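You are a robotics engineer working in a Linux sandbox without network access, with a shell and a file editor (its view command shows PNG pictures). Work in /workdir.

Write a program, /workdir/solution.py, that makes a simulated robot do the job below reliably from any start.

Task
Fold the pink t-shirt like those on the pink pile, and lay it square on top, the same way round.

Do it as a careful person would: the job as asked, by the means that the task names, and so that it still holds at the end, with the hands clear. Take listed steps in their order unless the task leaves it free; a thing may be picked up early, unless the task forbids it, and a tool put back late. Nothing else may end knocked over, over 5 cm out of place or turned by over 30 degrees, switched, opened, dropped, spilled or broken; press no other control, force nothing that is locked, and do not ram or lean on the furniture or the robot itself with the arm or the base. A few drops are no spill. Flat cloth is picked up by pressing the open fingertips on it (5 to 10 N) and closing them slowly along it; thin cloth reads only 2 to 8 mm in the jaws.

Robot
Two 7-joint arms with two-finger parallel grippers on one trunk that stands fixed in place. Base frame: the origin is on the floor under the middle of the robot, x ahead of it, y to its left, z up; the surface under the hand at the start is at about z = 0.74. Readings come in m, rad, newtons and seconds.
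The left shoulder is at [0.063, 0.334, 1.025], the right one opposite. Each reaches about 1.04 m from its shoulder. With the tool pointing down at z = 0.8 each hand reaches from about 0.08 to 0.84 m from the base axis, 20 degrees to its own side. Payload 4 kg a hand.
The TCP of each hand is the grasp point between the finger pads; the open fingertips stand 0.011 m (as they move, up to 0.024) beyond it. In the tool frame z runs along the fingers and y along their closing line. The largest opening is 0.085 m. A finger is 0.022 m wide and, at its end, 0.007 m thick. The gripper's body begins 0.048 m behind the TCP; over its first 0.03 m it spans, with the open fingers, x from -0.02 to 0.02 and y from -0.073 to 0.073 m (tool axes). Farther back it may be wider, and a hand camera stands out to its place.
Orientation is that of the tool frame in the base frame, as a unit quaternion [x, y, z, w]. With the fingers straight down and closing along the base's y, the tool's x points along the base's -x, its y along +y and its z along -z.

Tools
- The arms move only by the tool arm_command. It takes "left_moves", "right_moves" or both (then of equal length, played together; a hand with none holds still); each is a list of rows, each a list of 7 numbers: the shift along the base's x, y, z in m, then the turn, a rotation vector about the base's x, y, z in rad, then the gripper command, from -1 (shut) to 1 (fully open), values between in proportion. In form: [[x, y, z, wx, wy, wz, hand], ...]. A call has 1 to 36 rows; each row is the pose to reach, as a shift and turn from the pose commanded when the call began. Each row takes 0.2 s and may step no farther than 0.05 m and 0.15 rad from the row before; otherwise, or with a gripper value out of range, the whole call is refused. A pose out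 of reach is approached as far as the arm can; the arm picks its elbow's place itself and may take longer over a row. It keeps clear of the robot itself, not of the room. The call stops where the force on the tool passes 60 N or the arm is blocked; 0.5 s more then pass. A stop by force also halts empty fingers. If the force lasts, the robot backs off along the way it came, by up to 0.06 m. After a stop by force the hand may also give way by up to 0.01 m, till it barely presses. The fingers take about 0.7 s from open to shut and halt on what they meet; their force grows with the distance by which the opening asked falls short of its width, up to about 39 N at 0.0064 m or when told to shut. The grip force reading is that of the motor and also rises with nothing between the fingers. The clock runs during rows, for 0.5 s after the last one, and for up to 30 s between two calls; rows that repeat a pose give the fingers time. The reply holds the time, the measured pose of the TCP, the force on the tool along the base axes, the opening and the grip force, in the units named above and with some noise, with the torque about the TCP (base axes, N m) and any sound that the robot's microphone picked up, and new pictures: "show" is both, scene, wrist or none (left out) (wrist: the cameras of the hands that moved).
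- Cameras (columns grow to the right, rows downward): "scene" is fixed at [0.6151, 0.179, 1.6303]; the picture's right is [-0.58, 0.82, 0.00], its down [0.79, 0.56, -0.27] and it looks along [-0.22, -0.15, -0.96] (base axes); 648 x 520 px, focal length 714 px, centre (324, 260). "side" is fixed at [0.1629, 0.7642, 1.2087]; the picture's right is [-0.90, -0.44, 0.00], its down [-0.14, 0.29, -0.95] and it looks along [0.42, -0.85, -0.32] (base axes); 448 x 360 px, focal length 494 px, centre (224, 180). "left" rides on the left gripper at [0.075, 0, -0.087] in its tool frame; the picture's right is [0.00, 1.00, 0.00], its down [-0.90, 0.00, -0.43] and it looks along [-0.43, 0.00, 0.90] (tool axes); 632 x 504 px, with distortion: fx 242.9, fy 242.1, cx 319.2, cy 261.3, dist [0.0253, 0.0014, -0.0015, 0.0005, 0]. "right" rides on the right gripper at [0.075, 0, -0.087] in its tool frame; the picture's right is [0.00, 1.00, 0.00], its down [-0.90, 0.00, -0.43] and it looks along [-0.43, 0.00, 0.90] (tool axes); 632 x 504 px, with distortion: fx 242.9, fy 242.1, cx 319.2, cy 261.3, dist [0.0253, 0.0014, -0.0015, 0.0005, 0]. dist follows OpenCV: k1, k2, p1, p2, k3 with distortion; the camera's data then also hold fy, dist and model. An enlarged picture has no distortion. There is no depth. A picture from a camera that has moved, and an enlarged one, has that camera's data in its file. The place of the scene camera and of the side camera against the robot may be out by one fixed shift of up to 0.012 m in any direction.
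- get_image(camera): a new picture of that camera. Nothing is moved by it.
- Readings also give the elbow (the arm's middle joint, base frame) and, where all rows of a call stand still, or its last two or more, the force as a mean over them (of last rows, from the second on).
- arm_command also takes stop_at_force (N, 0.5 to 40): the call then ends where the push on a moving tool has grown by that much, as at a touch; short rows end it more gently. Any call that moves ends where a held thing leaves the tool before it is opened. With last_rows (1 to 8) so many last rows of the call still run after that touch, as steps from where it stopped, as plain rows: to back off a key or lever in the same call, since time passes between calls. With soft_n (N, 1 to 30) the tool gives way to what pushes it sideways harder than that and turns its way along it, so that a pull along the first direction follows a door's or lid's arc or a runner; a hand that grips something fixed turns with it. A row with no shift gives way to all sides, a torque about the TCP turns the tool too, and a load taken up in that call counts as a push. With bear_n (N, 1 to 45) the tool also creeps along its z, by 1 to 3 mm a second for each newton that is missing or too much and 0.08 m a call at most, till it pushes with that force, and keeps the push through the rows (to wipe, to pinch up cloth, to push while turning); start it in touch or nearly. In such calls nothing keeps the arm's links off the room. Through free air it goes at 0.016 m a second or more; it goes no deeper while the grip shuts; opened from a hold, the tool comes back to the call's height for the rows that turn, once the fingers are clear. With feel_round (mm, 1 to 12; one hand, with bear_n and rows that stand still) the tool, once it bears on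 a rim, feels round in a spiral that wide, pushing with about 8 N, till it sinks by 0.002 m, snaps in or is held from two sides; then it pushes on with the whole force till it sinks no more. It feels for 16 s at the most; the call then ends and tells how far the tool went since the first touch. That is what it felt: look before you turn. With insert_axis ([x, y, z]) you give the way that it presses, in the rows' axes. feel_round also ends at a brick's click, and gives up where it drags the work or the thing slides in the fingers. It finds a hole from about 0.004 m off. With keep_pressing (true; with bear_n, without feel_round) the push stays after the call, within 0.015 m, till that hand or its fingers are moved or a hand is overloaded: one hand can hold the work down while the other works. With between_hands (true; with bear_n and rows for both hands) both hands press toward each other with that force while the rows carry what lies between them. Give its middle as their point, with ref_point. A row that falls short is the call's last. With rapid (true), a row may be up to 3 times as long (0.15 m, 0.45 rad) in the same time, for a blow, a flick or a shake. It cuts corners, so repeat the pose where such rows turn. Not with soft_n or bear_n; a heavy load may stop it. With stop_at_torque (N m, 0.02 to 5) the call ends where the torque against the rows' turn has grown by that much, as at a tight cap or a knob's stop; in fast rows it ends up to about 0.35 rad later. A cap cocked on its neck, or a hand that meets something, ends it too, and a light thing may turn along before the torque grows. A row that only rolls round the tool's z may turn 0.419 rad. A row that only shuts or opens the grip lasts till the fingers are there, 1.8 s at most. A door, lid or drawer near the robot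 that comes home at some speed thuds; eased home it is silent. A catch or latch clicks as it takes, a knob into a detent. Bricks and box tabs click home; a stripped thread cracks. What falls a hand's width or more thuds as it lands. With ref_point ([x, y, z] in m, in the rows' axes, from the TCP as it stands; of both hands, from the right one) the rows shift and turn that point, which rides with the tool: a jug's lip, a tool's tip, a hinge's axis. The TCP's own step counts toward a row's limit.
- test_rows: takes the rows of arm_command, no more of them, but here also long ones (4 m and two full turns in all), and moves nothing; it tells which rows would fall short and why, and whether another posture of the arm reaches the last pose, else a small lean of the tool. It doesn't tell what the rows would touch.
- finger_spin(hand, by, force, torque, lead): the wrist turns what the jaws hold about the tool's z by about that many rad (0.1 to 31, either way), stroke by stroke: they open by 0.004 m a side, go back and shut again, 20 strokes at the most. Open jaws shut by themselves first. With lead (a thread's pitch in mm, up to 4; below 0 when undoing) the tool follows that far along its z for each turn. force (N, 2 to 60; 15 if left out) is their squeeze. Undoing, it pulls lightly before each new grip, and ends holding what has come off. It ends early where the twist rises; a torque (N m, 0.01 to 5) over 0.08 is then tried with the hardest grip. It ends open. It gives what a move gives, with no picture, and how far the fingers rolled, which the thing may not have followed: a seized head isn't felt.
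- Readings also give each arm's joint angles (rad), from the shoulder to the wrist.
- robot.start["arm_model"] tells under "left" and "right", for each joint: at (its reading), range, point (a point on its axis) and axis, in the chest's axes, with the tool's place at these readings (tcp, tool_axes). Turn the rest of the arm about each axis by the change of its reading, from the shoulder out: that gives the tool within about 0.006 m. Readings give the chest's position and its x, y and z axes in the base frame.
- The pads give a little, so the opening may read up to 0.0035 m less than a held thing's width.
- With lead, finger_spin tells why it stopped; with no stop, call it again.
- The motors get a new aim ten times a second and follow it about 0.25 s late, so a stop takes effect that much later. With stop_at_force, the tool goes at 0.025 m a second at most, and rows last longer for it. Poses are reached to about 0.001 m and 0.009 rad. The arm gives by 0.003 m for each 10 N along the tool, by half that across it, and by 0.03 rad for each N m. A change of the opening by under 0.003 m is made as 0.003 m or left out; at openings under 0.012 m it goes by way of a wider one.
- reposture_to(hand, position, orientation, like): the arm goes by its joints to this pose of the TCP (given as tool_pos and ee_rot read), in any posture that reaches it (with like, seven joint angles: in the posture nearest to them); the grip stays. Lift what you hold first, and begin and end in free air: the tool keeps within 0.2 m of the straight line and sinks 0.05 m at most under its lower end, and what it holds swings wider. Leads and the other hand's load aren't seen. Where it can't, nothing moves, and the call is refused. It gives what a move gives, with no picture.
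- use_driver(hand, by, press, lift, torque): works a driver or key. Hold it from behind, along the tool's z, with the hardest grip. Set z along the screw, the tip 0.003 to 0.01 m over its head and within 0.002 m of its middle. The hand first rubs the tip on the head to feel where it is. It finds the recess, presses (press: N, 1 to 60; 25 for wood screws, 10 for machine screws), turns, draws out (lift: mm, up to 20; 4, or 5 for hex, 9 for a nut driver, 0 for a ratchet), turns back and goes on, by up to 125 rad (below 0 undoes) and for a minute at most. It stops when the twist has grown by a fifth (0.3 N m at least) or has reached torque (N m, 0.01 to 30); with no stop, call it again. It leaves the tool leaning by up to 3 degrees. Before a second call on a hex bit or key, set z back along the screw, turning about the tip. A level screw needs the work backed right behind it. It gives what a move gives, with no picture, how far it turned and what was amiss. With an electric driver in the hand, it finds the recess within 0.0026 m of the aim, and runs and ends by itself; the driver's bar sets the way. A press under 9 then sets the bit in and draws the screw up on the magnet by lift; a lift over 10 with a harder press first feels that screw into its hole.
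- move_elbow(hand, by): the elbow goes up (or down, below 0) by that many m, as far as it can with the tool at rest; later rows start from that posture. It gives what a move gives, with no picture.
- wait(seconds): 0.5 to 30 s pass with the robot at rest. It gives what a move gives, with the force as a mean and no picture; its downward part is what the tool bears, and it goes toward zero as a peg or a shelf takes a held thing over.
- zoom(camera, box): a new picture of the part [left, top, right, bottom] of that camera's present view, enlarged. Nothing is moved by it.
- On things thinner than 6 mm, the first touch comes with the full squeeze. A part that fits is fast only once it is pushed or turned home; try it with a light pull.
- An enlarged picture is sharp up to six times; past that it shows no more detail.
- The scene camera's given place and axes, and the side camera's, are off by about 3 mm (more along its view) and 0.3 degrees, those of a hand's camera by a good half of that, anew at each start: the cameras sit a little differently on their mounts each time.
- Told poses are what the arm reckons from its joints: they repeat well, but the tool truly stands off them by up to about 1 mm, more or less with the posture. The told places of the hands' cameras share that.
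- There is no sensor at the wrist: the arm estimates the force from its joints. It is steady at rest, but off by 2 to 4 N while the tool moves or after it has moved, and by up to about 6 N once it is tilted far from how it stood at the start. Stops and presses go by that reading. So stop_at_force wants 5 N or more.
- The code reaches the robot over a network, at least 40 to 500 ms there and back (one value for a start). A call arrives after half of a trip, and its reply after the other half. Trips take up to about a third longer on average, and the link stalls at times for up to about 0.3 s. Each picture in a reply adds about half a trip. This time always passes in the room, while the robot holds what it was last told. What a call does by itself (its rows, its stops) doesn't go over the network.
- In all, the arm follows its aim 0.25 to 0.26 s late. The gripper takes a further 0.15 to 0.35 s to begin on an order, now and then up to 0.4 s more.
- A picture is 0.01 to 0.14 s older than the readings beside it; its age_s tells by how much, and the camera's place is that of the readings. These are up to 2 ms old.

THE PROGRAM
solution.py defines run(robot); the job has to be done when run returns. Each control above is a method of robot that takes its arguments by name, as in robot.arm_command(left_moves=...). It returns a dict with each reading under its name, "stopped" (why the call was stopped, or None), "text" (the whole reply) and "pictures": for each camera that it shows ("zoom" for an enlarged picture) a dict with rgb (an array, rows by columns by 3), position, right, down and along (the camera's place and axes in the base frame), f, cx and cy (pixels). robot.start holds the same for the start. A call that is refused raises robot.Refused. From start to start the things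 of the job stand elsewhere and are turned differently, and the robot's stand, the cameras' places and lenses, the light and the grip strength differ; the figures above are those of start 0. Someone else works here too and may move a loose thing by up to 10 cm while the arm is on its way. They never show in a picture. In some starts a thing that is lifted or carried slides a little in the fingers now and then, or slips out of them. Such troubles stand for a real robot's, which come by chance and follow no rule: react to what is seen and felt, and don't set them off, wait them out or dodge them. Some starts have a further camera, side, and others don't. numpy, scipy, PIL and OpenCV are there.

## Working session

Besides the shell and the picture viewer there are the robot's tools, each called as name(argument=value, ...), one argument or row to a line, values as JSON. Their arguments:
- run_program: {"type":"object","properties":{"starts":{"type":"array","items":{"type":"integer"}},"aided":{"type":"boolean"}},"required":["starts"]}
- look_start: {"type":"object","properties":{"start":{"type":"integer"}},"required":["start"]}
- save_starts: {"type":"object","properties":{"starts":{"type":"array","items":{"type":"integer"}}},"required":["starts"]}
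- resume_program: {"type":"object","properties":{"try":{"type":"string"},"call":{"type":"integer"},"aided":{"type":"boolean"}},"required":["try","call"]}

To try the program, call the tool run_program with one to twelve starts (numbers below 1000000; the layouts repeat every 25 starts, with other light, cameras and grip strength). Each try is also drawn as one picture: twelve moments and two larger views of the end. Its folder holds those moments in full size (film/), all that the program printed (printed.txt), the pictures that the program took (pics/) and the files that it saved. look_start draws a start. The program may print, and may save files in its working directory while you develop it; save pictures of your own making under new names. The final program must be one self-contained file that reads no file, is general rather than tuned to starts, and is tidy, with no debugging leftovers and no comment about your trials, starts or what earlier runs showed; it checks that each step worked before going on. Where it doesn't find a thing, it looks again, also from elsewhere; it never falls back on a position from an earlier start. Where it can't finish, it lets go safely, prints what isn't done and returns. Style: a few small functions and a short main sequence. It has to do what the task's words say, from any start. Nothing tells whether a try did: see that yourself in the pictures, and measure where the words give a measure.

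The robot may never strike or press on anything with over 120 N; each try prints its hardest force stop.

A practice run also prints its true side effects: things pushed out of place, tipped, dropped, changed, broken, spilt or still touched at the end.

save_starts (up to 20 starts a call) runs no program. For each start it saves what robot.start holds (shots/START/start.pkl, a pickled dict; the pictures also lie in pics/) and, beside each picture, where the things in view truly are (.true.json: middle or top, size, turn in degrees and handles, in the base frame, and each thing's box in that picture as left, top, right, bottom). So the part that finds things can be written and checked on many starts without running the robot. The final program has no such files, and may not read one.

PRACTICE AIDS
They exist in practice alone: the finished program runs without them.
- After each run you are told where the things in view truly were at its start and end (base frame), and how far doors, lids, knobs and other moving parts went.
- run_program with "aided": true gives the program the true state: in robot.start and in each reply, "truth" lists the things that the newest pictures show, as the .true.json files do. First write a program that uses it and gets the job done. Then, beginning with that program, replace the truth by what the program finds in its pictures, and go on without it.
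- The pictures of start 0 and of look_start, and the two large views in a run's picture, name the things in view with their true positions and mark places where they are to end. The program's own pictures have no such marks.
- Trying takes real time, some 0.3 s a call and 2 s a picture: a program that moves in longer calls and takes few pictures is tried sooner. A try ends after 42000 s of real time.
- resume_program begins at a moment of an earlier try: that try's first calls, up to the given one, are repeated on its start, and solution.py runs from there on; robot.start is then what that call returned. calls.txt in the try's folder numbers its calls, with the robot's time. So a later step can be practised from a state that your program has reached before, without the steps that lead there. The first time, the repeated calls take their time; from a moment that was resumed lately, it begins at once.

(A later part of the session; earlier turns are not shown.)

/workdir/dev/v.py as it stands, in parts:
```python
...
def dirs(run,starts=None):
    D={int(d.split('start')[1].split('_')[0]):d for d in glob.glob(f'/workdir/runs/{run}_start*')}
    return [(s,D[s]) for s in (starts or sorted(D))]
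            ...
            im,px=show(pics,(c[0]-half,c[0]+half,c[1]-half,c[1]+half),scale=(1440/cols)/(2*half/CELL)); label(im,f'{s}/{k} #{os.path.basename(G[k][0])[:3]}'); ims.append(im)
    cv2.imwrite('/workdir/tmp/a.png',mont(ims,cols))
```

run_program(
  starts=[206,208,223,218,216,220,221,210,224,202,209,222],
  aided=true,
)

```text
start 206: the program ran to its end; ended at 312 s after 143 calls; force stops 0; side effects: none; picture: runs/019_start206/film.png
truly, at the start (base frame, m): pink t-shirt middle [0.469, 0.021, 0.766], its own corners (two of the hem, then the upper outer ends) [[0.419, 0.026, 0.742], [0.479, 0.01, 0.767], [0.356, 0.077, 0.742], [0.467, -0.067, 0.741]], the middle of its top edge [0.514, 0.138, 0.743], 20% lying open; folded pink t-shirt middle [0.53, -0.4, 0.771], turned -105.0 degrees; folded pink t-shirt middle [0.54, -0.402, 0.75], turned -108.0 degrees
truly, at the end (base frame, m): pink t-shirt middle [0.527, -0.396, 0.796], its own corners (two of the hem, then the upper outer ends) [[0.664, -0.373, 0.79], [0.627, -0.508, 0.789], [0.573, -0.355, 0.798], [0.574, -0.434, 0.801]], the middle of its top edge [0.629, -0.432, 0.792], 27% lying open; folded pink t-shirt middle [0.53, -0.4, 0.771], turned -105.0 degrees; folded pink t-shirt middle [0.54, -0.402, 0.75], turned -108.0 degrees
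The t-shirt lies folded on the pile.

start 208: the program ran to its end; ended at 288 s after 141 calls; force stops 0; side effects: none; picture: runs/019_start208/film.png
truly, at the start (base frame, m): pink t-shirt middle [0.595, 0.001, 0.766], its own corners (two of the hem, then the upper outer ends) [[0.561, 0.037, 0.742], [0.596, -0.014, 0.767], [0.546, 0.116, 0.742], [0.537, -0.065, 0.741]], the middle of its top edge [0.706, 0.061, 0.743], 20% lying open; folded pink t-shirt middle [0.635, -0.353, 0.771], turned -97.0 degrees; folded pink t-shirt middle [0.644, -0.357, 0.75], turned -100.0 degrees
truly, at the end (base frame, m): pink t-shirt middle [0.633, -0.337, 0.795], its own corners (two of the hem, then the upper outer ends) [[0.763, -0.29, 0.782], [0.739, -0.405, 0.785], [0.683, -0.324, 0.787], [0.647, -0.367, 0.801]], the middle of its top edge [0.744, -0.363, 0.783], 27% lying open
The t-shirt lies folded on the pile.

start 223: the program ran to its end; ended at 290 s after 129 calls; force stops 0; side effects: none; picture: runs/019_start223/film.png
truly, at the start (base frame, m): pink t-shirt middle [0.607, -0.014, 0.766], its own corners (two of the hem, then the upper outer ends) [[0.567, 0.016, 0.742], [0.61, -0.029, 0.767], [0.539, 0.092, 0.742], [0.56, -0.088, 0.741]], the middle of its top edge [0.706, 0.064, 0.743], 20% lying open; folded pink t-shirt middle [0.577, -0.283, 0.771], turned -94.0 degrees; folded pink t-shirt middle [0.586, -0.283, 0.75], turned -96.0 degrees
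truly, at the end (base frame, m): pink t-shirt middle [0.574, -0.279, 0.796], its own corners (two of the hem, then the upper outer ends) [[0.69, -0.23, 0.79], [0.632, -0.385, 0.799], [0.604, -0.217, 0.792], [0.604, -0.309, 0.802]], the middle of its top edge [0.695, -0.292, 0.781], 26% lying open
The t-shirt lies folded on the pile.

start 218: the program ran to its end; ended at 307 s after 149 calls; force stops 0; side effects: none; picture: runs/019_start218/film.png
truly, at the start (base frame, m): pink t-shirt middle [0.553, -0.216, 0.766], its own corners (two of the hem, then the upper outer ends) [[0.506, -0.2, 0.742], [0.561, -0.229, 0.767], [0.455, -0.138, 0.742], [0.533, -0.302, 0.741]], the middle of its top edge [0.622, -0.11, 0.743], 20% lying open; folded pink t-shirt middle [0.649, -0.594, 0.771], turned -108.0 degrees; folded pink t-shirt middle [0.659, -0.593, 0.75], turned -111.0 degrees
truly, at the end (base frame, m): pink t-shirt middle [0.621, -0.579, 0.795], its own corners (two of the hem, then the upper outer ends) [[0.755, -0.566, 0.785], [0.707, -0.667, 0.789], [0.675, -0.537, 0.792], [0.643, -0.592, 0.792]], the middle of its top edge [0.726, -0.631, 0.787], 26% lying open; folded pink t-shirt middle [0.625, -0.572, 0.771], turned -116.0 degrees; folded pink t-shirt middle [0.632, -0.571, 0.75], turned -116.0 degrees
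The t-shirt lies folded on the pile.

start 216: the program ran to its end; ended at 1223 s after 495 calls; force stops 0; side effects: none; picture: runs/019_start216/film.png
truly, at the start (base frame, m): pink t-shirt middle [0.493, 0.054, 0.766], its own corners (two of the hem, then the upper outer ends) [[0.443, 0.055, 0.742], [0.504, 0.043, 0.767], [0.376, 0.099, 0.742], [0.499, -0.034, 0.741]], the middle of its top edge [0.527, 0.175, 0.743], 20% lying open; folded pink t-shirt middle [0.533, -0.358, 0.771], turned -69.0 degrees; folded pink t-shirt middle [0.542, -0.347, 0.75], turned -71.0 degrees
truly, at the end (base frame, m): pink t-shirt middle [0.534, -0.357, 0.795], its own corners (two of the hem, then the upper outer ends) [[0.614, -0.248, 0.789], [0.665, -0.368, 0.787], [0.581, -0.319, 0.797], [0.595, -0.393, 0.795]], the middle of its top edge [0.645, -0.322, 0.783], 27% lying open; folded pink t-shirt middle [0.533, -0.358, 0.771], turned -69.0 degrees
Setback: the fingers closed on nothing
Setback: the collar is not in the middle
The t-shirt lies folded on the pile.

start 220: the program ran to its end; ended at 670 s after 300 calls; force stops 0; side effects: none; picture: runs/019_start220/film.png
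truly, at the start (base frame, m): pink t-shirt middle [0.562, 0.143, 0.766], its own corners (two of the hem, then the upper outer ends) [[0.515, 0.16, 0.742], [0.57, 0.13, 0.767], [0.465, 0.223, 0.742], [0.541, 0.058, 0.741]], the middle of its top edge [0.632, 0.248, 0.743], 20% lying open; folded pink t-shirt middle [0.588, -0.23, 0.771], turned -69.0 degrees; folded pink t-shirt middle [0.596, -0.218, 0.75], turned -72.0 degrees
truly, at the end (base frame, m): pink t-shirt middle [0.579, -0.223, 0.796], its own corners (two of the hem, then the upper outer ends) [[0.677, -0.139, 0.787], [0.717, -0.217, 0.79], [0.581, -0.15, 0.796], [0.633, -0.225, 0.81]], the middle of its top edge [0.685, -0.193, 0.797], 25% lying open
Setback: the collar is not in the middle
The t-shirt lies folded on the pile.

start 221: the program ran to its end; ended at 306 s after 152 calls; force stops 0; side effects: none; picture: runs/019_start221/film.png
truly, at the start (base frame, m): pink t-shirt middle [0.435, -0.467, 0.766], its own corners (two of the hem, then the upper outer ends) [[0.39, -0.446, 0.742], [0.442, -0.48, 0.767], [0.345, -0.379, 0.742], [0.406, -0.55, 0.741]], the middle of its top edge [0.514, -0.368, 0.743], 20% lying open; folded pink t-shirt middle [0.4, -0.796, 0.771], turned -81.0 degrees
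truly, at the end (base frame, m): pink t-shirt middle [0.41, -0.789, 0.796], its own corners (two of the hem, then the upper outer ends) [[0.507, -0.687, 0.787], [0.515, -0.857, 0.8], [0.448, -0.726, 0.793], [0.452, -0.824, 0.798]], the middle of its top edge [0.526, -0.771, 0.783], 26% lying open; folded pink t-shirt middle [0.408, -0.775, 0.771], turned -79.0 degrees; thermometer box middle [0.37, 0.71, 0.749], turned 4.0 degrees; folded pink t-shirt middle [0.424, -0.755, 0.75], turned -80.0 degrees; white mailer right inner wall middle [0.342, 0.846, 0.741], turned to 0.0 degrees (shut 90.0, open 0.0)
truly, parts that move: white mailer right inner wall turns from 90 (shut) to 0 (open) degrees: 0 at the start, 0 to 0 on the way, 0 at the end; white mailer right wall top turns from 90 (shut) to 0 (open) degrees: 0 at the start, 0 to 0 on the way, 0 at the end
The t-shirt lies folded on the pile.

start 210: the program ran to its end; ended at 243 s after 116 calls; force stops 0; side effects: none; picture: runs/019_start210/film.png
truly, at the start (base frame, m): pink t-shirt middle [0.473, 0.129, 0.766], its own corners (two of the hem, then the upper outer ends) [[0.432, 0.158, 0.742], [0.477, 0.114, 0.767], [0.402, 0.233, 0.742], [0.428, 0.053, 0.741]], the middle of its top edge [0.569, 0.21, 0.743], 20% lying open; folded pink t-shirt middle [0.449, -0.21, 0.771], turned -76.0 degrees; folded pink t-shirt middle [0.459, -0.197, 0.75], turned -78.0 degrees
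truly, at the end (base frame, m): pink t-shirt middle [0.449, -0.209, 0.795], its own corners (two of the hem, then the upper outer ends) [[0.556, -0.132, 0.791], [0.572, -0.231, 0.788], [0.475, -0.149, 0.794], [0.499, -0.241, 0.797]], the middle of its top edge [0.562, -0.178, 0.789], 27% lying open
The t-shirt lies folded on the pile.

start 224: the program ran to its end; ended at 261 s after 124 calls; force stops 0; side effects: none; picture: runs/019_start224/film.png
truly, at the start (base frame, m): pink t-shirt middle [0.613, 0.023, 0.766], its own corners (two of the hem, then the upper outer ends) [[0.579, 0.06, 0.742], [0.614, 0.008, 0.767], [0.564, 0.139, 0.742], [0.555, -0.042, 0.741]], the middle of its top edge [0.724, 0.084, 0.743], 20% lying open; folded pink t-shirt middle [0.556, -0.338, 0.771], turned -90.0 degrees; folded pink t-shirt middle [0.565, -0.335, 0.75], turned -93.0 degrees
truly, at the end (base frame, m): pink t-shirt middle [0.552, -0.334, 0.795], its own corners (two of the hem, then the upper outer ends) [[0.681, -0.273, 0.788], [0.671, -0.429, 0.789], [0.584, -0.279, 0.791], [0.586, -0.371, 0.798]], the middle of its top edge [0.665, -0.334, 0.79], 26% lying open
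The t-shirt lies folded on the pile.

start 202: the program ran to its end; ended at 287 s after 125 calls; force stops 0; side effects: none; picture: runs/019_start202/film.png
truly, at the start (base frame, m): pink t-shirt middle [0.589, 0.007, 0.766], its own corners (two of the hem, then the upper outer ends) [[0.542, 0.022, 0.742], [0.597, -0.005, 0.767], [0.489, 0.083, 0.742], [0.571, -0.079, 0.741]], the middle of its top edge [0.655, 0.115, 0.743], 20% lying open; folded pink t-shirt middle [0.613, -0.384, 0.771], turned -69.0 degrees; folded pink t-shirt middle [0.621, -0.372, 0.75], turned -72.0 degrees
truly, at the end (base frame, m): pink t-shirt middle [0.611, -0.389, 0.794], its own corners (two of the hem, then the upper outer ends) [[0.702, -0.268, 0.782], [0.738, -0.409, 0.79], [0.622, -0.337, 0.789], [0.674, -0.399, 0.795]], the middle of its top edge [0.721, -0.362, 0.786], 27% lying open
The t-shirt lies folded on the pile.

start 209: the program ran to its end; ended at 264 s after 118 calls; force stops 0; side effects: none; picture: runs/019_start209/film.png
truly, at the start (base frame, m): pink t-shirt middle [0.488, 0.053, 0.766], its own corners (two of the hem, then the upper outer ends) [[0.456, 0.09, 0.742], [0.489, 0.037, 0.767], [0.443, 0.17, 0.742], [0.428, -0.011, 0.741]], the middle of its top edge [0.601, 0.109, 0.743], 20% lying open; folded pink t-shirt middle [0.5, -0.332, 0.771], turned -81.0 degrees; folded pink t-shirt middle [0.511, -0.319, 0.75], turned -83.0 degrees
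truly, at the end (base frame, m): pink t-shirt middle [0.5, -0.334, 0.794], its own corners (two of the hem, then the upper outer ends) [[0.626, -0.251, 0.784], [0.61, -0.407, 0.795], [0.522, -0.269, 0.791], [0.545, -0.337, 0.792]], the middle of its top edge [0.611, -0.32, 0.789], 27% lying open; folded pink t-shirt middle [0.5, -0.332, 0.771], turned -81.0 degrees
The t-shirt lies folded on the pile.

start 222: the program ran to its end; ended at 311 s after 133 calls; force stops 0; side effects: none; picture: runs/019_start222/film.png
truly, at the start (base frame, m): pink t-shirt middle [0.524, -0.08, 0.766], its own corners (two of the hem, then the upper outer ends) [[0.477, -0.065, 0.742], [0.532, -0.093, 0.767], [0.424, -0.003, 0.742], [0.505, -0.166, 0.741]], the middle of its top edge [0.591, 0.027, 0.743], 20% lying open; folded pink t-shirt middle [0.602, -0.421, 0.771], turned -58.0 degrees; folded pink t-shirt middle [0.607, -0.412, 0.75], turned -61.0 degrees
truly, at the end (base frame, m): pink t-shirt middle [0.604, -0.421, 0.794], its own corners (two of the hem, then the upper outer ends) [[0.668, -0.282, 0.799], [0.739, -0.416, 0.789], [0.607, -0.364, 0.789], [0.67, -0.401, 0.787]], the middle of its top edge [0.702, -0.369, 0.788], 27% lying open; folded pink t-shirt middle [0.598, -0.418, 0.771], turned -56.0 degrees
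The t-shirt lies folded on the pile.
```

```bash
cd /workdir && for s in 206 208 223 218 216 220 221 210 224 202 209 222; do echo "== $s"; grep -E "^(variant|packet|swing|push|returned|stack|grip|again|check|tuck|setback)" runs/019_start$s/log.txt | sed -e "s/{'shoulder.*'hem': {1: \([0-9.]*\).*'toe'/hem \1 toe/" -e 's/^\(swing [^[]*\).*/\1/' | cut -c1-170; done; cat > dev/tk.py <<'EOF'
"""python3 dev/tk.py RUN [starts] : the last saved top view of each try (or all of the given starts)"""
import sys,glob,cv2,numpy as np
run=sys.argv[1]; ims=[]
for d in sorted(glob.glob(f'/workdir/runs/{run}_start*')):
    s=d.split('start')[-1]; fs=sorted(glob.glob(d+'/k*.jpg'))
    if len(sys.argv)>2:
        if s not in sys.argv[2].split(','): continue
    else: fs=fs[-1:]
    for f in fs:
        im=cv2.imread(f); cv2.putText(im,s+' '+f[-11:-4],(3,14),0,.5,(255,255,0),1)
        for u in (-107,107):
            for v in (-122,122): cv2.drawMarker(im,(170+u,170+v),(0,255,0),0,10,1)
        ims.append(im)
while len(ims)%4: ims.append(ims[0]*0)
cv2.imwrite('/workdir/tmp/a.png',np.vstack([np.hstack(ims[i:i+4]) for i in range(0,len(ims),4)]))
EOF
python3 dev/tk.py 019
```

```text
== 206
variant 206 hem 0.08700000000000001 toe: 0.2, 'press': 7}
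packet [0.649, 0.01, 3.075] [0.195, 0.247] 0.889
swing -1.3 0.06 
packet [0.498, 0.072, 1.782] [0.191, 0.247] 0.9
stack -2.069
grip 0.007 0.006 [0.219, 0.496, 0.11] [0.213, 0.098, 0.025]
check [-0.114, -0.122] [0.112, 0.122] [0.014, 0.117] -0.03 0.048 1.107 [0.11, 0.079] 0.015
tuck [0.11, 0.079]
check [-0.115, -0.122] [0.099, 0.122] [0.012, 0.116] -0.02 0.047 1.104 [-0.112, 0.04] 0.009
== 208
variant 208 hem 0.08700000000000001 toe: 0.35, 'press': 7}
packet [0.816, 0.029, 3.072] [0.193, 0.249] 0.911
push [-0.007, 0.029]
swing 1.6 0.12 
packet [0.591, -0.051, -1.571] [0.196, 0.24] 0.907
stack 1.406
grip 0.005 0.006 [0.004, 0.301, -0.001] [0.004, 0.709, 0.004]
check [-0.105, -0.119] [0.117, 0.128] [0.019, 0.13] -0.03 0.048 1.144 [-0.104, 0.084] 0.011
tuck [-0.104, 0.084]
check [-0.099, -0.119] [0.117, 0.128] [0.019, 0.129] -0.03 0.047 1.137 [0.115, 0.08] 0.008
push [0.003, -0.027]
returned [-0.006, 0.013]
== 223
variant 223 hem 0.08700000000000001 toe: 0.2, 'press': 7}
packet [0.785, 0.109, -3.142] [0.196, 0.252] 0.866
swing 1.6 0.12 
packet [0.569, 0.024, -1.571] [0.2, 0.25] 0.853
stack 1.475
grip 0.006 0.006 [0.002, 0.102, -0.006] [-0.004, 0.505, 0.003]
check [-0.113, -0.122] [0.103, 0.127] [0.006, 0.137] -0.02 0.047 1.055 [-0.112, 0.07] 0.012
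tuck [-0.112, 0.07]
check [-0.103, -0.122] [0.103, 0.129] [0.009, 0.137] -0.03 0.046 1.029 [0.102, 0.056] 0.007
== 218
variant 218 hem 0.08700000000000001 toe: 0.35, 'press': 7}
packet [0.751, -0.008, 3.098] [0.191, 0.244] 0.871
push [-0.023, 0.289]
swing -1.3 0.12 
packet [0.535, 0.061, 1.806] [0.191, 0.233] 0.89
stack -2.127
grip 0.006 0.007 [0.239, 0.588, 0.144] [0.234, 0.195, 0.053]
check [-0.099, -0.123] [0.112, 0.129] [0.019, 0.127] -0.02 0.047 1.146 [0.109, 0.078] 0.008
push [0.013, -0.287]
returned [-0.022, 0.027]
push [-0.001, -0.026]
returned [-0.027, 0.018]
push [-0.001, -0.016]
returned [-0.028, 0.015]
== 216
variant 216 hem 0.083 toe: 0.2, 'press': 7}
packet [0.654, 0.078, -3.109] [0.188, 0.239] 0.933
swing -1.3 0.12 
packet [0.439, 0.125, 1.933] [0.189, 0.24] 0.923
again ('left', 0.0) ('right', 0.0)
again ('left', 0.0) ('right', 0.0024)
again ('left', 0.0) ('right', 0.0)
again ('left', 0.0)
setback the fingers closed on nothing
packet [0.649, 0.104, -3.012] [0.183, 0.245] 0.927
swing -1.3 0.12 
packet [0.434, 0.137, 2.003] [0.184, 0.242] 0.934
again ('left', 0.0) ('right', 0.0036)
again ('left', 0.0) ('right', 0.0019)
again ('left', 0.0)
stack -1.668
grip 0.002 0.006 [0.586, 0.671, 0.439] [0.434, 0.096, 0.046]
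check [-0.134, -0.124] [0.128, 0.14] [0.123, 0.139] -0.48 0.054 1.097 [-0.132, 0.042] 0.026
setback the collar is not in the middle
packet [0.657, 0.098, -3.048] [0.193, 0.245] 0.92
swing 1.3 0.12 
packet [0.449, 0.018, -1.756] [0.192, 0.244] 0.923
again ('left', 0.0) ('right', 0.0)
again ('right', 0.0017)
stack 2.105
grip 0.005 0.005 [-3.18, -0.002, -0.004] [-0.185, 0.785, -0.151]
check [-0.116, -0.122] [0.114, 0.125] [0.013, 0.131] -0.08 0.048 1.129 [-0.114, 0.06] 0.012
tuck [-0.114, 0.06]
check [-0.109, -0.122] [0.114, 0.125] [0.014, 0.131] -0.08 0.048 1.122 [0.112, 0.072] 0.012
tuck [0.112, 0.072]
check [-0.11, -0.122] [0.103, 0.125] [0.013, 0.131] -0.07 0.047 1.103 [-0.108, 0.053] 0.007
== 220
variant 220 hem 0.083 toe: 0.35, 'press': 7}
packet [0.707, 0.191, -3.142] [0.196, 0.256] 0.833
swing 1.9 0.06 
packet [0.552, 0.067, -1.249] [0.196, 0.244] 0.853
again ('right', 0.0047)
again ('right', 0.004)
again ('right', 0.004)
stack 1.571
grip 0.006 0.004 [-2.82, -0.091, -0.037] [0.323, 0.851, 0.294]
check [-0.097, -0.123] [0.108, 0.122] [0.027, 0.122] -0.05 0.044 1.106 [0.106, 0.079] 0.009
setback the collar is not in the middle
packet [0.728, 0.233, -3.048] [0.186, 0.249] 0.908
swing 1.9 0.12 
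packet [0.521, 0.089, -1.146] [0.186, 0.244] 0.927
stack 1.468
grip 0.006 0.006 [-2.71, -0.085, -0.041] [0.422, 0.734, 0.321]
check [-0.108, -0.127] [0.099, 0.124] [0.003, 0.121] -0.01 0.045 1.032 [-0.106, 0.067] 0.008
== 221
variant 221 hem 0.08700000000000001 toe: 0.2, 'press': 9}
packet [0.636, -0.112, -2.962] [0.201, 0.241] 0.87
push [0.058, 0.243]
swing -1.9 0 
packet [0.507, -0.013, 1.406] [0.202, 0.24] 0.869
again ('left', 0.004)
again ('left', 0.0036)
again ('left', 0.004)
stack -1.192
grip 0.004 0.005 [-0.166, 0.302, -0.049] [-0.162, -0.094, 0.024]
check [-0.106, -0.118] [0.12, 0.129] [0.021, 0.132] -0.01 0.048 1.159 [-0.105, 0.073] 0.012
tuck [-0.105, 0.073]
check [-0.098, -0.118] [0.12, 0.127] [0.023, 0.132] -0.02 0.048 1.166 [0.118, 0.073] 0.008
push [-0.037, -0.236]
returned [0.009, 0.011]
== 210
variant 210 hem 0.08700000000000001 toe: 0.35, 'press': 9}
packet [0.657, 0.199, 3.074] [0.195, 0.248] 0.899
swing 1.9 0.12 
packet [0.439, 0.102, -1.361] [0.196, 0.243] 0.885
stack 1.588
grip 0.006 0.006 [-2.935, 0.01, -0.001] [0.197, 0.804, 0.162]
check [-0.115, -0.12] [0.103, 0.129] [-0.004, 0.131] 0.02 0.048 1.096 [-0.114, 0.074] 0.01
== 224
variant 224 hem 0.08700000000000001 toe: 0.2, 'press': 9}
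packet [0.796, 0.035, 2.976] [0.2, 0.243] 0.883
swing 1.6 0.12 
packet [0.567, -0.009, -1.731] [0.197, 0.243] 0.871
stack 1.731
grip 0.006 0.006 [-0.31, 0.101, -0.038] [-0.166, 0.505, -0.08]
check [-0.118, -0.119] [0.104, 0.123] [-0.007, 0.123] 0.06 0.047 1.063 [-0.116, 0.065] 0.01
tuck [-0.116, 0.065]
check [-0.108, -0.121] [0.104, 0.121] [-0.005, 0.122] 0.05 0.047 1.046 [0.103, 0.09] 0.008
== 202
variant 202 hem 0.08700000000000001 toe: 0.35, 'press': 9}
packet [0.774, 0.07, -3.142] [0.194, 0.25] 0.923
swing -1.3 0.06 
packet [0.623, 0.127, 1.833] [0.191, 0.252] 0.921
stack -1.511
grip 0.005 0.006 [0.266, 0.885, 0.242] [0.418, 0.461, 0.205]
check [-0.118, -0.128] [0.115, 0.12] [0.014, 0.121] -0.01 0.049 1.116 [-0.116, 0.077] 0.015
tuck [-0.116, 0.077]
check [-0.108, -0.128] [0.116, 0.121] [0.016, 0.12] -0.02 0.048 1.105 [-0.106, 0.065] 0.008
== 209
variant 209 hem 0.083 toe: 0.2, 'press': 9}
packet [0.752, 0.024, 3.118] [0.189, 0.247] 0.896
swing -1.3 0.12 
packet [0.543, 0.087, 1.849] [0.189, 0.245] 0.894
stack -1.722
grip 0.006 0.005 [0.281, 0.58, 0.162] [0.276, 0.196, 0.06]
check [-0.108, -0.122] [0.114, 0.131] [0.0, 0.123] 0.02 0.047 1.1 [0.111, 0.062] 0.009
== 222
variant 222 hem 0.083 toe: 0.35, 'press': 9}
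packet [0.711, 0.041, 3.074] [0.186, 0.248] 0.945
swing -1.3 0 
packet [0.63, 0.109, 1.842] [0.193, 0.24] 0.939
stack -1.314
grip 0.005 0.006 [0.118, 0.896, 0.107] [0.273, 0.48, 0.145]
check [-0.116, -0.122] [0.119, 0.134] [0.02, 0.126] -0.08 0.049 1.058 [-0.115, 0.068] 0.013
tuck [-0.115, 0.068]
check [-0.107, -0.122] [0.119, 0.131] [0.021, 0.126] -0.08 0.048 1.043 [0.117, 0.071] 0.011
tuck [0.117, 0.071]
check [-0.118, -0.12] [0.108, 0.127] [0.009, 0.125] -0.03 0.048 1.042 [-0.116, 0.075] 0.011
```

View /workdir/tmp/a.png

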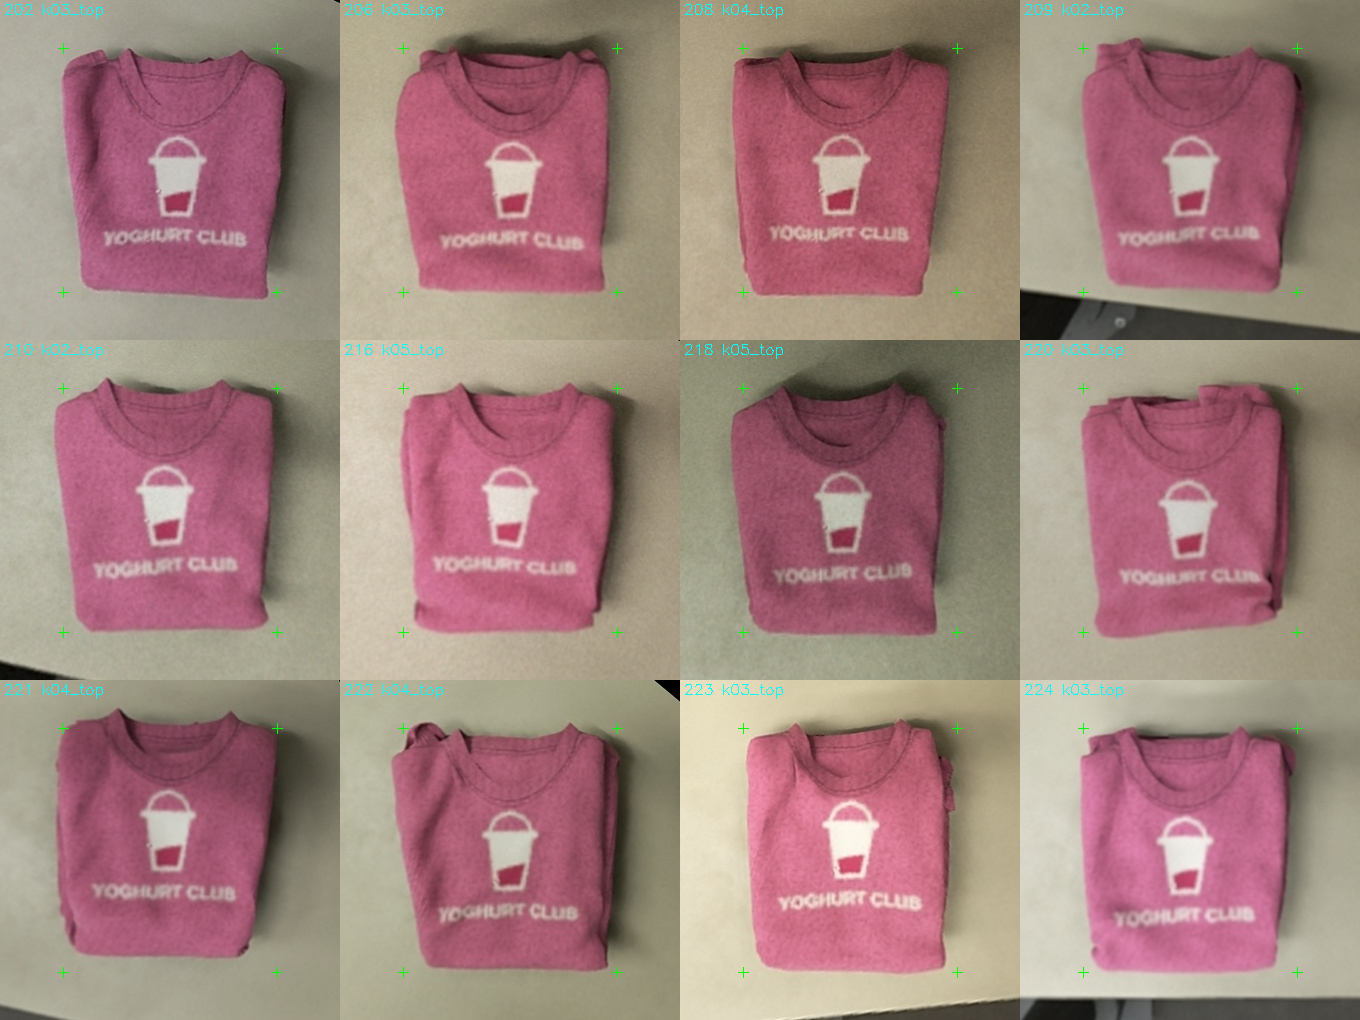

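```bash
cd /workdir
grep -n -B9 -A1 "^again" runs/019_start216/log.txt | grep -v truth | cut -c1-480 | head -60
```

```text
137-#89 get_image {'camera': 'right'}
138-packet [0.439, 0.125, 1.933] [0.189, 0.24] 0.923
139-#90 t=223.6 real=1770 rows=10 rapid | l:[0.4197, 0.6206, 1.1006] F[-1.0, -0.1, -0.9] w0.0852 e[0.19, 0.4, 1.42] q [-0.5, 0.4, 0.3, 1.2, -0.1, 1.5, 0.2] | r:[0.5341, -0.357, 1.0615] F[-0.2, 1.5, 1.4] w0.0852 e[0.23, -0.31, 1.41] q [0.1, 0.4, 0.3, 1.3, -0.1, 1.5, 0.1] 
140-#91 get_image {'camera': 'right'}
141-#92 get_image {'camera': 'left'}
142-pile [0.534, -0.356, 0.335, 0.775]
143-#93 t=233.3 real=1777 rows=8 rapid | l:[0.3176, 0.1944, 0.8415] F[-0.5, 0.3, 0.9] w0.0403 e[0.11, 0.09, 1.37] q [1.4, 0.6, 0.1, 2.5, 1.3, 0.8, -3.0] | r:[0.4743, 0.2526, 0.844] F[0.0, 1.1, 0.1] w0.0401 e[0.27, -0.01, 1.21] q [1.0, 1.1, 0.1, 0.6, -0.1, 1.3, -0.6] 
144-#94 t=234.6 real=1778 rows=3 | l:[0.3176, 0.1949, 0.8205] F[0.1, -1.6, 1.3] w0.0403 e[0.04, 0.05, 1.33] q [1.7, 0.7, 0.5, 2.5, 1.3, 0.5, -3.1] | r:[0.4747, 0.253, 0.8185] F[1.7, 1.3, 1.8] w0.0401 e[0.27, -0.01, 1.2] q [1.0, 1.1, 0.1, 0.7, -0.1, 1.3, -0.6]  NOTE left hand out of reach, approached as far as the arm can: row 1 (row 1: the arm would meet the robot's body; short by 0.004 m and 0.0 rad)
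145-#95 t=236.6 real=1780 rows=6 bear_n | l:[0.3292, 0.1783, 0.8185] F[-2.1, -0.9, -0.2] w0.0 e[0.05, 0.05, 1.34] q [1.6, 0.7, 0.5, 2.4, 1.2, 0.5, -3.0] | r:[0.4825, 0.2342, 0.8136] F[0.3, 2.8, 1.3] w0.0 e[0.27, -0.02, 1.21] q [1.0, 1.1, 0.1, 0.7, -0.1, 1.2, -0.6] 
146:again ('left', 0.0) ('right', 0.0)
147-#96 t=238.1 real=1789 rows=4 | l:[0.3266, 0.1818, 0.8086] F[-0.2, -2.0, 1.6] w0.0199 e[0.04, 0.03, 1.32] q [1.6, 0.8, 0.5, 2.5, 1.3, 0.5, -3.0] | r:[0.4779, 0.2434, 0.7942] F[0.6, 1.1, 0.1] w0.0199 e[0.27, -0.01, 1.2] q [1.0, 1.2, 0.1, 0.7, -0.1, 1.2, -0.6]  NOTE left hand out of reach, approached as far as the arm can: row 1 (row 1: the arm would meet the robot's body; short by 0.013 m and 0.0 rad)
148-#97 t=239.7 real=1797 rows=1 | l:[0.3266, 0.1817, 0.8087] F[-0.1, -1.9, 1.6] w0.0401 e[0.04, 0.03, 1.32] q [1.6, 0.8, 0.5, 2.5, 1.3, 0.5, -3.0] | r:[0.4742, 0.2538, 0.7949] F[0.4, 0.2, 0.2] w0.0401 e[0.27, -0.0, 1.19] q [1.0, 1.2, 0.1, 0.7, -0.1, 1.2, -0.6]  NOTE left hand out of reach, approached as far as the arm can: row 1 (row 1: the arm would meet the robot's body; short by 0.02 m and 0.0 rad)
149-#98 t=241.4 real=1799 rows=2 | l:[0.3266, 0.1817, 0.8087] F[-0.1, -1.9, 1.6] w0.0401 e[0.04, 0.03, 1.32] q [1.6, 0.8, 0.5, 2.5, 1.3, 0.5, -3.0] | r:[0.4784, 0.2426, 0.794] F[1.0, 1.1, 2.8] w0.0401 e[0.27, -0.01, 1.2] q [1.0, 1.1, 0.1, 0.7, -0.1, 1.2, -0.6]  NOTE left hand out of reach, approached as far as the arm can: row 1 (row 1: the arm would meet the robot's body; short by 0.013 m and 0.0 rad)
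150-#99 t=243.5 real=1821 rows=6 bear_n | l:[0.3382, 0.1652, 0.8064] F[-2.1, -0.2, 1.6] w0.0 e[0.06, 0.03, 1.32] q [1.6, 0.8, 0.5, 2.4, 1.2, 0.5, -3.0] | r:[0.4865, 0.2243, 0.7871] F[0.5, 2.0, 2.9] w0.0024 e[0.28, -0.02, 1.2] q [1.0, 1.1, 0.1, 0.8, -0.1, 1.1, -0.5] 
151:again ('left', 0.0) ('right', 0.0024)
152-#100 t=245.1 real=1850 rows=3 | l:[0.3341, 0.1708, 0.7972] F[0.4, -3.0, 1.6] w0.0401 e[0.05, 0.02, 1.31] q [1.6, 0.8, 0.5, 2.4, 1.3, 0.5, -3.0] | r:[0.4779, 0.2417, 0.7748] F[0.8, -0.7, 2.9] w0.0403 e[0.27, -0.01, 1.19] q [1.0, 1.2, 0.1, 0.8, -0.1, 1.1, -0.6]  NOTE left hand out of reach, approached as far as the arm can: row 1 (row 1: the arm would meet the robot's body; short by 0.028 m and 0.0 rad)
153-#101 t=246.2 real=1867 rows=1 | l:[0.3341, 0.1708, 0.7972] F[0.4, -3.1, 1.6] w0.0401 e[0.05, 0.02, 1.31] q [1.6, 0.8, 0.5, 2.4, 1.3, 0.5, -3.0] | r:[0.4781, 0.2417, 0.7948] F[0.7, 2.1, 2.0] w0.0403 e[0.27, -0.01, 1.2] q [1.0, 1.1, 0.1, 0.8, -0.1, 1.2, -0.6]  NOTE left hand out of reach, approached as far as the arm can: row 1 (row 1: the arm would meet the robot's body; short by 0.017 m and 0.0 rad)
154-#102 t=247.3 real=1870 rows=2 | l:[0.3329, 0.1706, 0.7972] F[1.2, -1.7, 1.9] w0.0401 e[0.05, 0.02, 1.31] q [1.6, 0.8, 0.5, 2.4, 1.3, 0.5, -3.0] | r:[0.4781, 0.2418, 0.7951] F[0.7, 2.0, 1.9] w0.0403 e[0.27, -0.01, 1.2] q [1.0, 1.1, 0.1, 0.8, -0.1, 1.2, -0.6]  NOTE left hand out of reach, approached as far as the arm can: row 1 (row 1: the arm would meet the robot's body; short by 0.007 m and 0.0 rad)
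155-#103 t=249.3 real=1895 rows=6 bear_n | l:[0.3465, 0.1558, 0.7922] F[-0.9, -0.1, 0.2] w0.0 e[0.06, 0.02, 1.3] q [1.6, 0.8, 0.5, 2.4, 1.2, 0.5, -3.0] | r:[0.4865, 0.2229, 0.7859] F[-0.6, 2.1, 2.7] w0.0 e[0.28, -0.02, 1.21] q [1.0, 1.1, 0.1, 0.8, -0.1, 1.1, -0.5] 
156:again ('left', 0.0) ('right', 0.0)
157-#104 t=250.8 real=1922 rows=3 | l:[0.3392, 0.1624, 0.7857] F[-1.4, -2.5, 0.2] w0.0401 e[0.04, 0.01, 1.3] q [1.6, 0.9, 0.5, 2.4, 1.3, 0.4, -3.1] | r:[0.4778, 0.2421, 0.7758] F[1.0, -0.5, 1.8] w0.0401 e[0.27, -0.01, 1.19] q [1.0, 1.2, 0.1, 0.7, -0.1, 1.1, -0.6]  NOTE left hand out of reach, approached as far as the arm can: row 1 (row 1: the arm would meet the robot's body; short by 0.019 m and 0.0 rad)
158-#105 t=251.8 real=1940 rows=1 | l:[0.3381, 0.1621, 0.7868] F[-0.4, -1.6, -1.0] w0.0401 e[0.04, 0.01, 1.3] q [1.6, 0.9, 0.5, 2.4, 1.3, 0.4, -3.1] | r:[0.4781, 0.2427, 0.7959] F[-0.1, 1.7, 0.9] w0.0401 e[0.27, -0.01, 1.2] q [1.0, 1.1, 0.1, 0.7, -0.1, 1.2, -0.6]  NOTE left hand out of reach, approached as far as the arm can: row 1 (row 1: the arm would meet the robot's body; short by 0.017 m and 0.0 rad)
159-#106 t=253.8 real=1974 rows=2 | l:[0.3314, 0.1619, 0.7942] F[-1.8, -1.4, -1.2] w0.0401 e[0.05, 0.02, 1.31] q [1.6, 0.8, 0.5, 2.4, 1.2, 0.5, -3.0] | r:[0.4824, 0.2314, 0.7728] F[0.0, 2.1, 4.3] w0.0401 e[0.28, -0.01, 1.2] q [1.0, 1.2, 0.1, 0.8, -0.1, 1.1, -0.6]  NOTE left hand out of reach, approached as far as the arm can: row 2 (row 2: the arm would meet the robot's body; short by 0.024 m and 0.0 rad)
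160-#107 t=256.4 real=2035 rows=6 bear_n | l:[0.3457, 0.1472, 0.7889] F[-2.1, -0.4, 1.9] w0.0 e[0.06, 0.01, 1.3] q [1.6, 0.8, 0.5, 2.3, 1.2, 0.5, -2.9] | r:[0.4907, 0.2146, 0.7719] F[-1.3, 1.8, 9.8] w0.0036 e[0.28, -0.02, 1.21] q [1.0, 1.1, 0.1, 0.9, -0.1, 1.1, -0.5] 
161:again ('left', 0.0)
162-#108 t=258.0 real=2081 rows=3 | l:[0.338, 0.1546, 0.7811] F[-0.2, -3.2, 0.7] w0.0401 e[0.05, 0.01, 1.29] q [1.6, 0.9, 0.5, 2.4, 1.2, 0.4, -3.0]  NOTE left hand out of reach, approached as far as the arm can: row 1 (row 1: the arm would meet the robot's body; short by 0.011 m and 0.0 rad)
--
435-#293 get_image {'camera': 'right'}
436-packet [0.434, 0.137, 2.003] [0.184, 0.242] 0.934
437-#294 t=736.7 real=4997 rows=10 rapid | l:[0.4197, 0.6219, 1.1006] F[-0.7, -0.5, 0.3] w0.0852 e[0.17, 0.43, 1.42] q [-0.7, 0.4, -0.0, 1.2, 0.0, 1.5, 0.1] | r:[0.534, -0.3571, 1.0607] F[0.9, 2.6, 0.2] w0.0847 e[0.22, -0.32, 1.41] q [0.1, 0.4, 0.2, 1.3, -0.1, 1.4, 0.1] 
438-#295 get_image {'camera': 'right'}
439-#296 get_image {'camera': 'left'}
440-pile [0.534, -0.356, 0.335, 0.775]
441-#297 t=745.0 real=5003 rows=15 rapid | l:[0.3087, 0.2001, 0.8404] F[-0.6, -1.1, 1.1] w0.0401 e[0.02, 0.07, 1.35] q [1.8, 0.7, 0.6, 2.5, 1.0, 0.5, -2.8] | r:[0.4577, 0.2708, 0.8409] F[0.3, 0.3, 0.3] w0.0403 e[0.27, -0.01, 1.2] q [1.0, 1.2, 0.1, 0.6, 0.0, 1.3, -0.6] 
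442-#298 t=746.9 real=5005 rows=3 | l:[0.3091, 0.2002, 0.8064] F[-2.1, -1.9, 2.3] w0.0401 e[0.04, 0.03, 1.32] q [1.6, 0.8, 0.4, 2.5, 1.2, 0.5, -3.1] | r:[0.4573, 0.2704, 0.791] F[0.9, 2.0, 1.3] w0.0403 e[0.27, -0.0, 1.18] q [1.0, 1.2, 0.1, 0.6, 0.0, 1.2, -0.6]  NOTE left hand out of reach, approached as far as the arm can: row 2 (row 2: the arm would meet the robot's body; short by 0.016 m and 0.0 rad)
443-#299 t=748.9 real=5020 rows=6 bear_n | l:[0.322, 0.1851, 0.8042] F[-1.6, -1.5, 1.2] w0.0 e[0.06, 0.03, 1.32] q [1.6, 0.8, 0.4, 2.4, 1.1, 0.5, -3.0] | r:[0.4668, 0.2525, 0.7842] F[-0.2, 2.1, 2.6] w0.0036 e[0.28, -0.01, 1.19] q [1.0, 1.2, 0.0, 0.7, 0.0, 1.2, -0.5] 
444:again ('left', 0.0) ('right', 0.0036)
445-#300 t=750.4 real=5038 rows=3 | l:[0.3177, 0.1896, 0.7943] F[-0.7, -2.2, 2.2] w0.0401 e[0.05, 0.02, 1.31] q [1.6, 0.8, 0.5, 2.4, 1.2, 0.5, -3.1] | r:[0.4579, 0.2706, 0.7745] F[-0.6, 2.0, 2.1] w0.0396 e[0.27, 0.0, 1.17] q [1.0, 1.2, 0.1, 0.7, 0.0, 1.2, -0.6]  NOTE left hand out of reach, approached as far as the arm can: row 1 (row 1: the arm would meet the robot's body; short by 0.023 m and 0.0 rad)
446-#301 t=751.5 real=5046 rows=1 | l:[0.3178, 0.1897, 0.7943] F[-0.8, -2.2, 2.2] w0.0401 e[0.05, 0.02, 1.31] q [1.6, 0.8, 0.5, 2.4, 1.2, 0.5, -3.1] | r:[0.4584, 0.2707, 0.7934] F[1.3, 1.7, 0.7] w0.0396 e[0.27, 0.0, 1.18] q [1.0, 1.2, 0.1, 0.6, 0.0, 1.2, -0.6]  NOTE left hand out of reach, approached as far as the arm can: row 1 (row 1: the arm would meet the robot's body; short by 0.013 m and 0.0 rad)
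447-#302 t=752.5 real=5048 rows=2 | l:[0.3178, 0.1897, 0.7944] F[-0.7, -2.3, 2.2] w0.0401 e[0.05, 0.02, 1.31] q [1.6, 0.8, 0.5, 2.4, 1.2, 0.5, -3.1] | r:[0.4582, 0.2714, 0.7939] F[1.5, 1.1, 0.9] w0.0396 e[0.27, 0.0, 1.18] q [1.0, 1.2, 0.1, 0.6, 0.0, 1.2, -0.6]  NOTE left hand out of reach, approached as far as the arm can: row 1 (row 1: the arm would meet the robot's body; short by 0.004 m and 0.017 rad)
448-#303 t=754.5 real=5060 rows=6 bear_n | l:[0.3313, 0.1742, 0.7924] F[-3.0, 0.0, 1.2] w0.0 e[0.06, 0.02, 1.31] q [1.6, 0.8, 0.4, 2.4, 1.1, 0.5, -3.0] | r:[0.4672, 0.2535, 0.7858] F[-0.1, 1.3, 2.7] w0.0019 e[0.27, -0.01, 1.19] q [1.0, 1.2, 0.1, 0.7, 0.0, 1.2, -0.6] 
449:again ('left', 0.0) ('right', 0.0019)
450-#304 t=756.0 real=5077 rows=3 | l:[0.3232, 0.1813, 0.7838] F[-0.1, -2.9, 0.5] w0.0401 e[0.05, 0.01, 1.3] q [1.6, 0.9, 0.5, 2.4, 1.2, 0.4, -3.1] | r:[0.4577, 0.271, 0.7751] F[0.7, 0.5, 1.4] w0.0401 e[0.27, 0.0, 1.17] q [1.0, 1.2, 0.1, 0.7, 0.0, 1.2, -0.6]  NOTE left hand out of reach, approached as far as the arm can: row 1 (row 1: the arm would meet the robot's body; short by 0.015 m and 0.0 rad)
451-#305 t=757.0 real=5086 rows=1 | l:[0.3223, 0.1812, 0.7847] F[0.2, -2.1, 0.7] w0.0401 e[0.05, 0.01, 1.3] q [1.6, 0.9, 0.5, 2.4, 1.2, 0.5, -3.1] | r:[0.458, 0.2706, 0.7951] F[1.2, 1.5, 1.3] w0.0401 e[0.27, 0.0, 1.18] q [1.0, 1.2, 0.1, 0.6, 0.0, 1.2, -0.6]  NOTE left hand out of reach, approached as far as the arm can: row 1 (row 1: the arm would meet the robot's body; short by 0.015 m and 0.0 rad)
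452-#306 t=758.4 real=5097 rows=2 | l:[0.3192, 0.1778, 0.7891] F[-2.1, -0.6, 1.8] w0.0401 e[0.05, 0.02, 1.3] q [1.6, 0.8, 0.4, 2.4, 1.1, 0.5, -3.0] | r:[0.4582, 0.2711, 0.7714] F[1.2, 1.1, 2.8] w0.0401 e[0.27, 0.0, 1.17] q [1.0, 1.2, 0.1, 0.7, 0.0, 1.2, -0.6]  NOTE left hand out of reach, approached as far as the arm can: row 2 (row 2: the arm would meet the robot's body; short by 0.018 m and 0.0 rad)
453-#307 t=760.5 real=5122 rows=6 bear_n | l:[0.3332, 0.1634, 0.7853] F[-3.1, -0.3, 1.0] w0.0 e[0.06, 0.01, 1.3] q [1.6, 0.8, 0.4, 2.3, 1.1, 0.5, -3.0] | r:[0.4667, 0.2558, 0.7716] F[-0.9, 2.5, 9.4] w0.006 e[0.27, -0.01, 1.19] q [1.0, 1.2, 0.1, 0.7, 0.0, 1.1, -0.6] 
454:again ('left', 0.0)
455-#308 t=762.0 real=5144 rows=3 | l:[0.3242, 0.1736, 0.7786] F[-1.1, -2.8, -0.1] w0.0401 e[0.05, 0.0, 1.29] q [1.6, 0.9, 0.5, 2.4, 1.2, 0.4, -3.1]  NOTE left hand out of reach, approached as far as the arm can: row 1 (row 1: the arm would meet the robot's body; short by 0.007 m and 0.0 rad)
--
670-#447 get_image {'camera': 'right'}
671-packet [0.449, 0.018, -1.756] [0.192, 0.244] 0.923
672-#448 t=1115.3 real=7019 rows=10 rapid | l:[0.4212, 0.6196, 1.1044] F[-0.9, -0.4, -0.7] w0.0852 e[0.21, 0.39, 1.42] q [-0.4, 0.4, 0.5, 1.2, -0.2, 1.6, 0.2] | r:[0.5352, -0.3568, 1.0614] F[-0.9, 2.7, 0.4] w0.0847 e[0.23, -0.42, 1.4] q [-0.4, 0.5, -0.6, 1.3, 0.3, 1.5, -0.2] 
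673-#449 get_image {'camera': 'right'}
674-#450 get_image {'camera': 'left'}
675-pile [0.534, -0.356, 0.349, 0.775]
676-#451 t=1125.8 real=7027 rows=21 rapid | l:[0.5031, -0.1056, 0.8447] F[-0.5, 0.6, 0.8] w0.0396 e[0.35, 0.14, 1.27] q [0.6, 1.0, -0.4, 1.1, 0.4, 1.2, 2.2] | r:[0.3403, -0.0763, 0.8418] F[0.5, -1.1, -0.4] w0.0396 e[0.04, -0.07, 1.36] q [1.7, 0.7, 0.4, 2.3, 1.3, 0.6, -2.8] 
677-#452 t=1127.0 real=7028 rows=3 | l:[0.5035, -0.1062, 0.7947] F[-0.3, 0.8, 1.0] w0.0396 e[0.36, 0.13, 1.25] q [0.6, 1.0, -0.4, 1.1, 0.4, 1.1, 2.2] | r:[0.3405, -0.0763, 0.7999] F[1.6, -0.4, 1.2] w0.0396 e[0.04, -0.03, 1.32] q [1.6, 0.8, 0.4, 2.4, 1.5, 0.5, -3.1]  NOTE right hand out of reach, approached as far as the arm can: row 2 (row 2: the arm would meet the robot's body; short by 0.008 m and 0.0 rad)
678-#453 t=1129.0 real=7042 rows=6 bear_n | l:[0.5039, -0.0852, 0.7857] F[-0.6, -0.6, 0.7] w0.0 e[0.36, 0.15, 1.25] q [0.6, 1.0, -0.4, 1.2, 0.4, 1.0, 2.2] | r:[0.348, -0.0572, 0.7974] F[0.9, -0.9, 0.6] w0.0 e[0.05, -0.03, 1.31] q [1.6, 0.8, 0.4, 2.3, 1.4, 0.5, -3.0] 
679:again ('left', 0.0) ('right', 0.0)
680-#454 t=1130.6 real=7059 rows=3 | l:[0.5025, -0.1049, 0.7745] F[0.2, 2.2, 1.3] w0.0401 e[0.37, 0.13, 1.24] q [0.6, 1.1, -0.4, 1.1, 0.4, 1.1, 2.2] | r:[0.3447, -0.0638, 0.7888] F[0.5, 0.5, 1.2] w0.0401 e[0.05, -0.02, 1.31] q [1.6, 0.8, 0.4, 2.3, 1.5, 0.5, -3.1]  NOTE right hand out of reach, approached as far as the arm can: row 1 (row 1: the arm would meet the robot's body; short by 0.019 m and 0.0 rad)
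```

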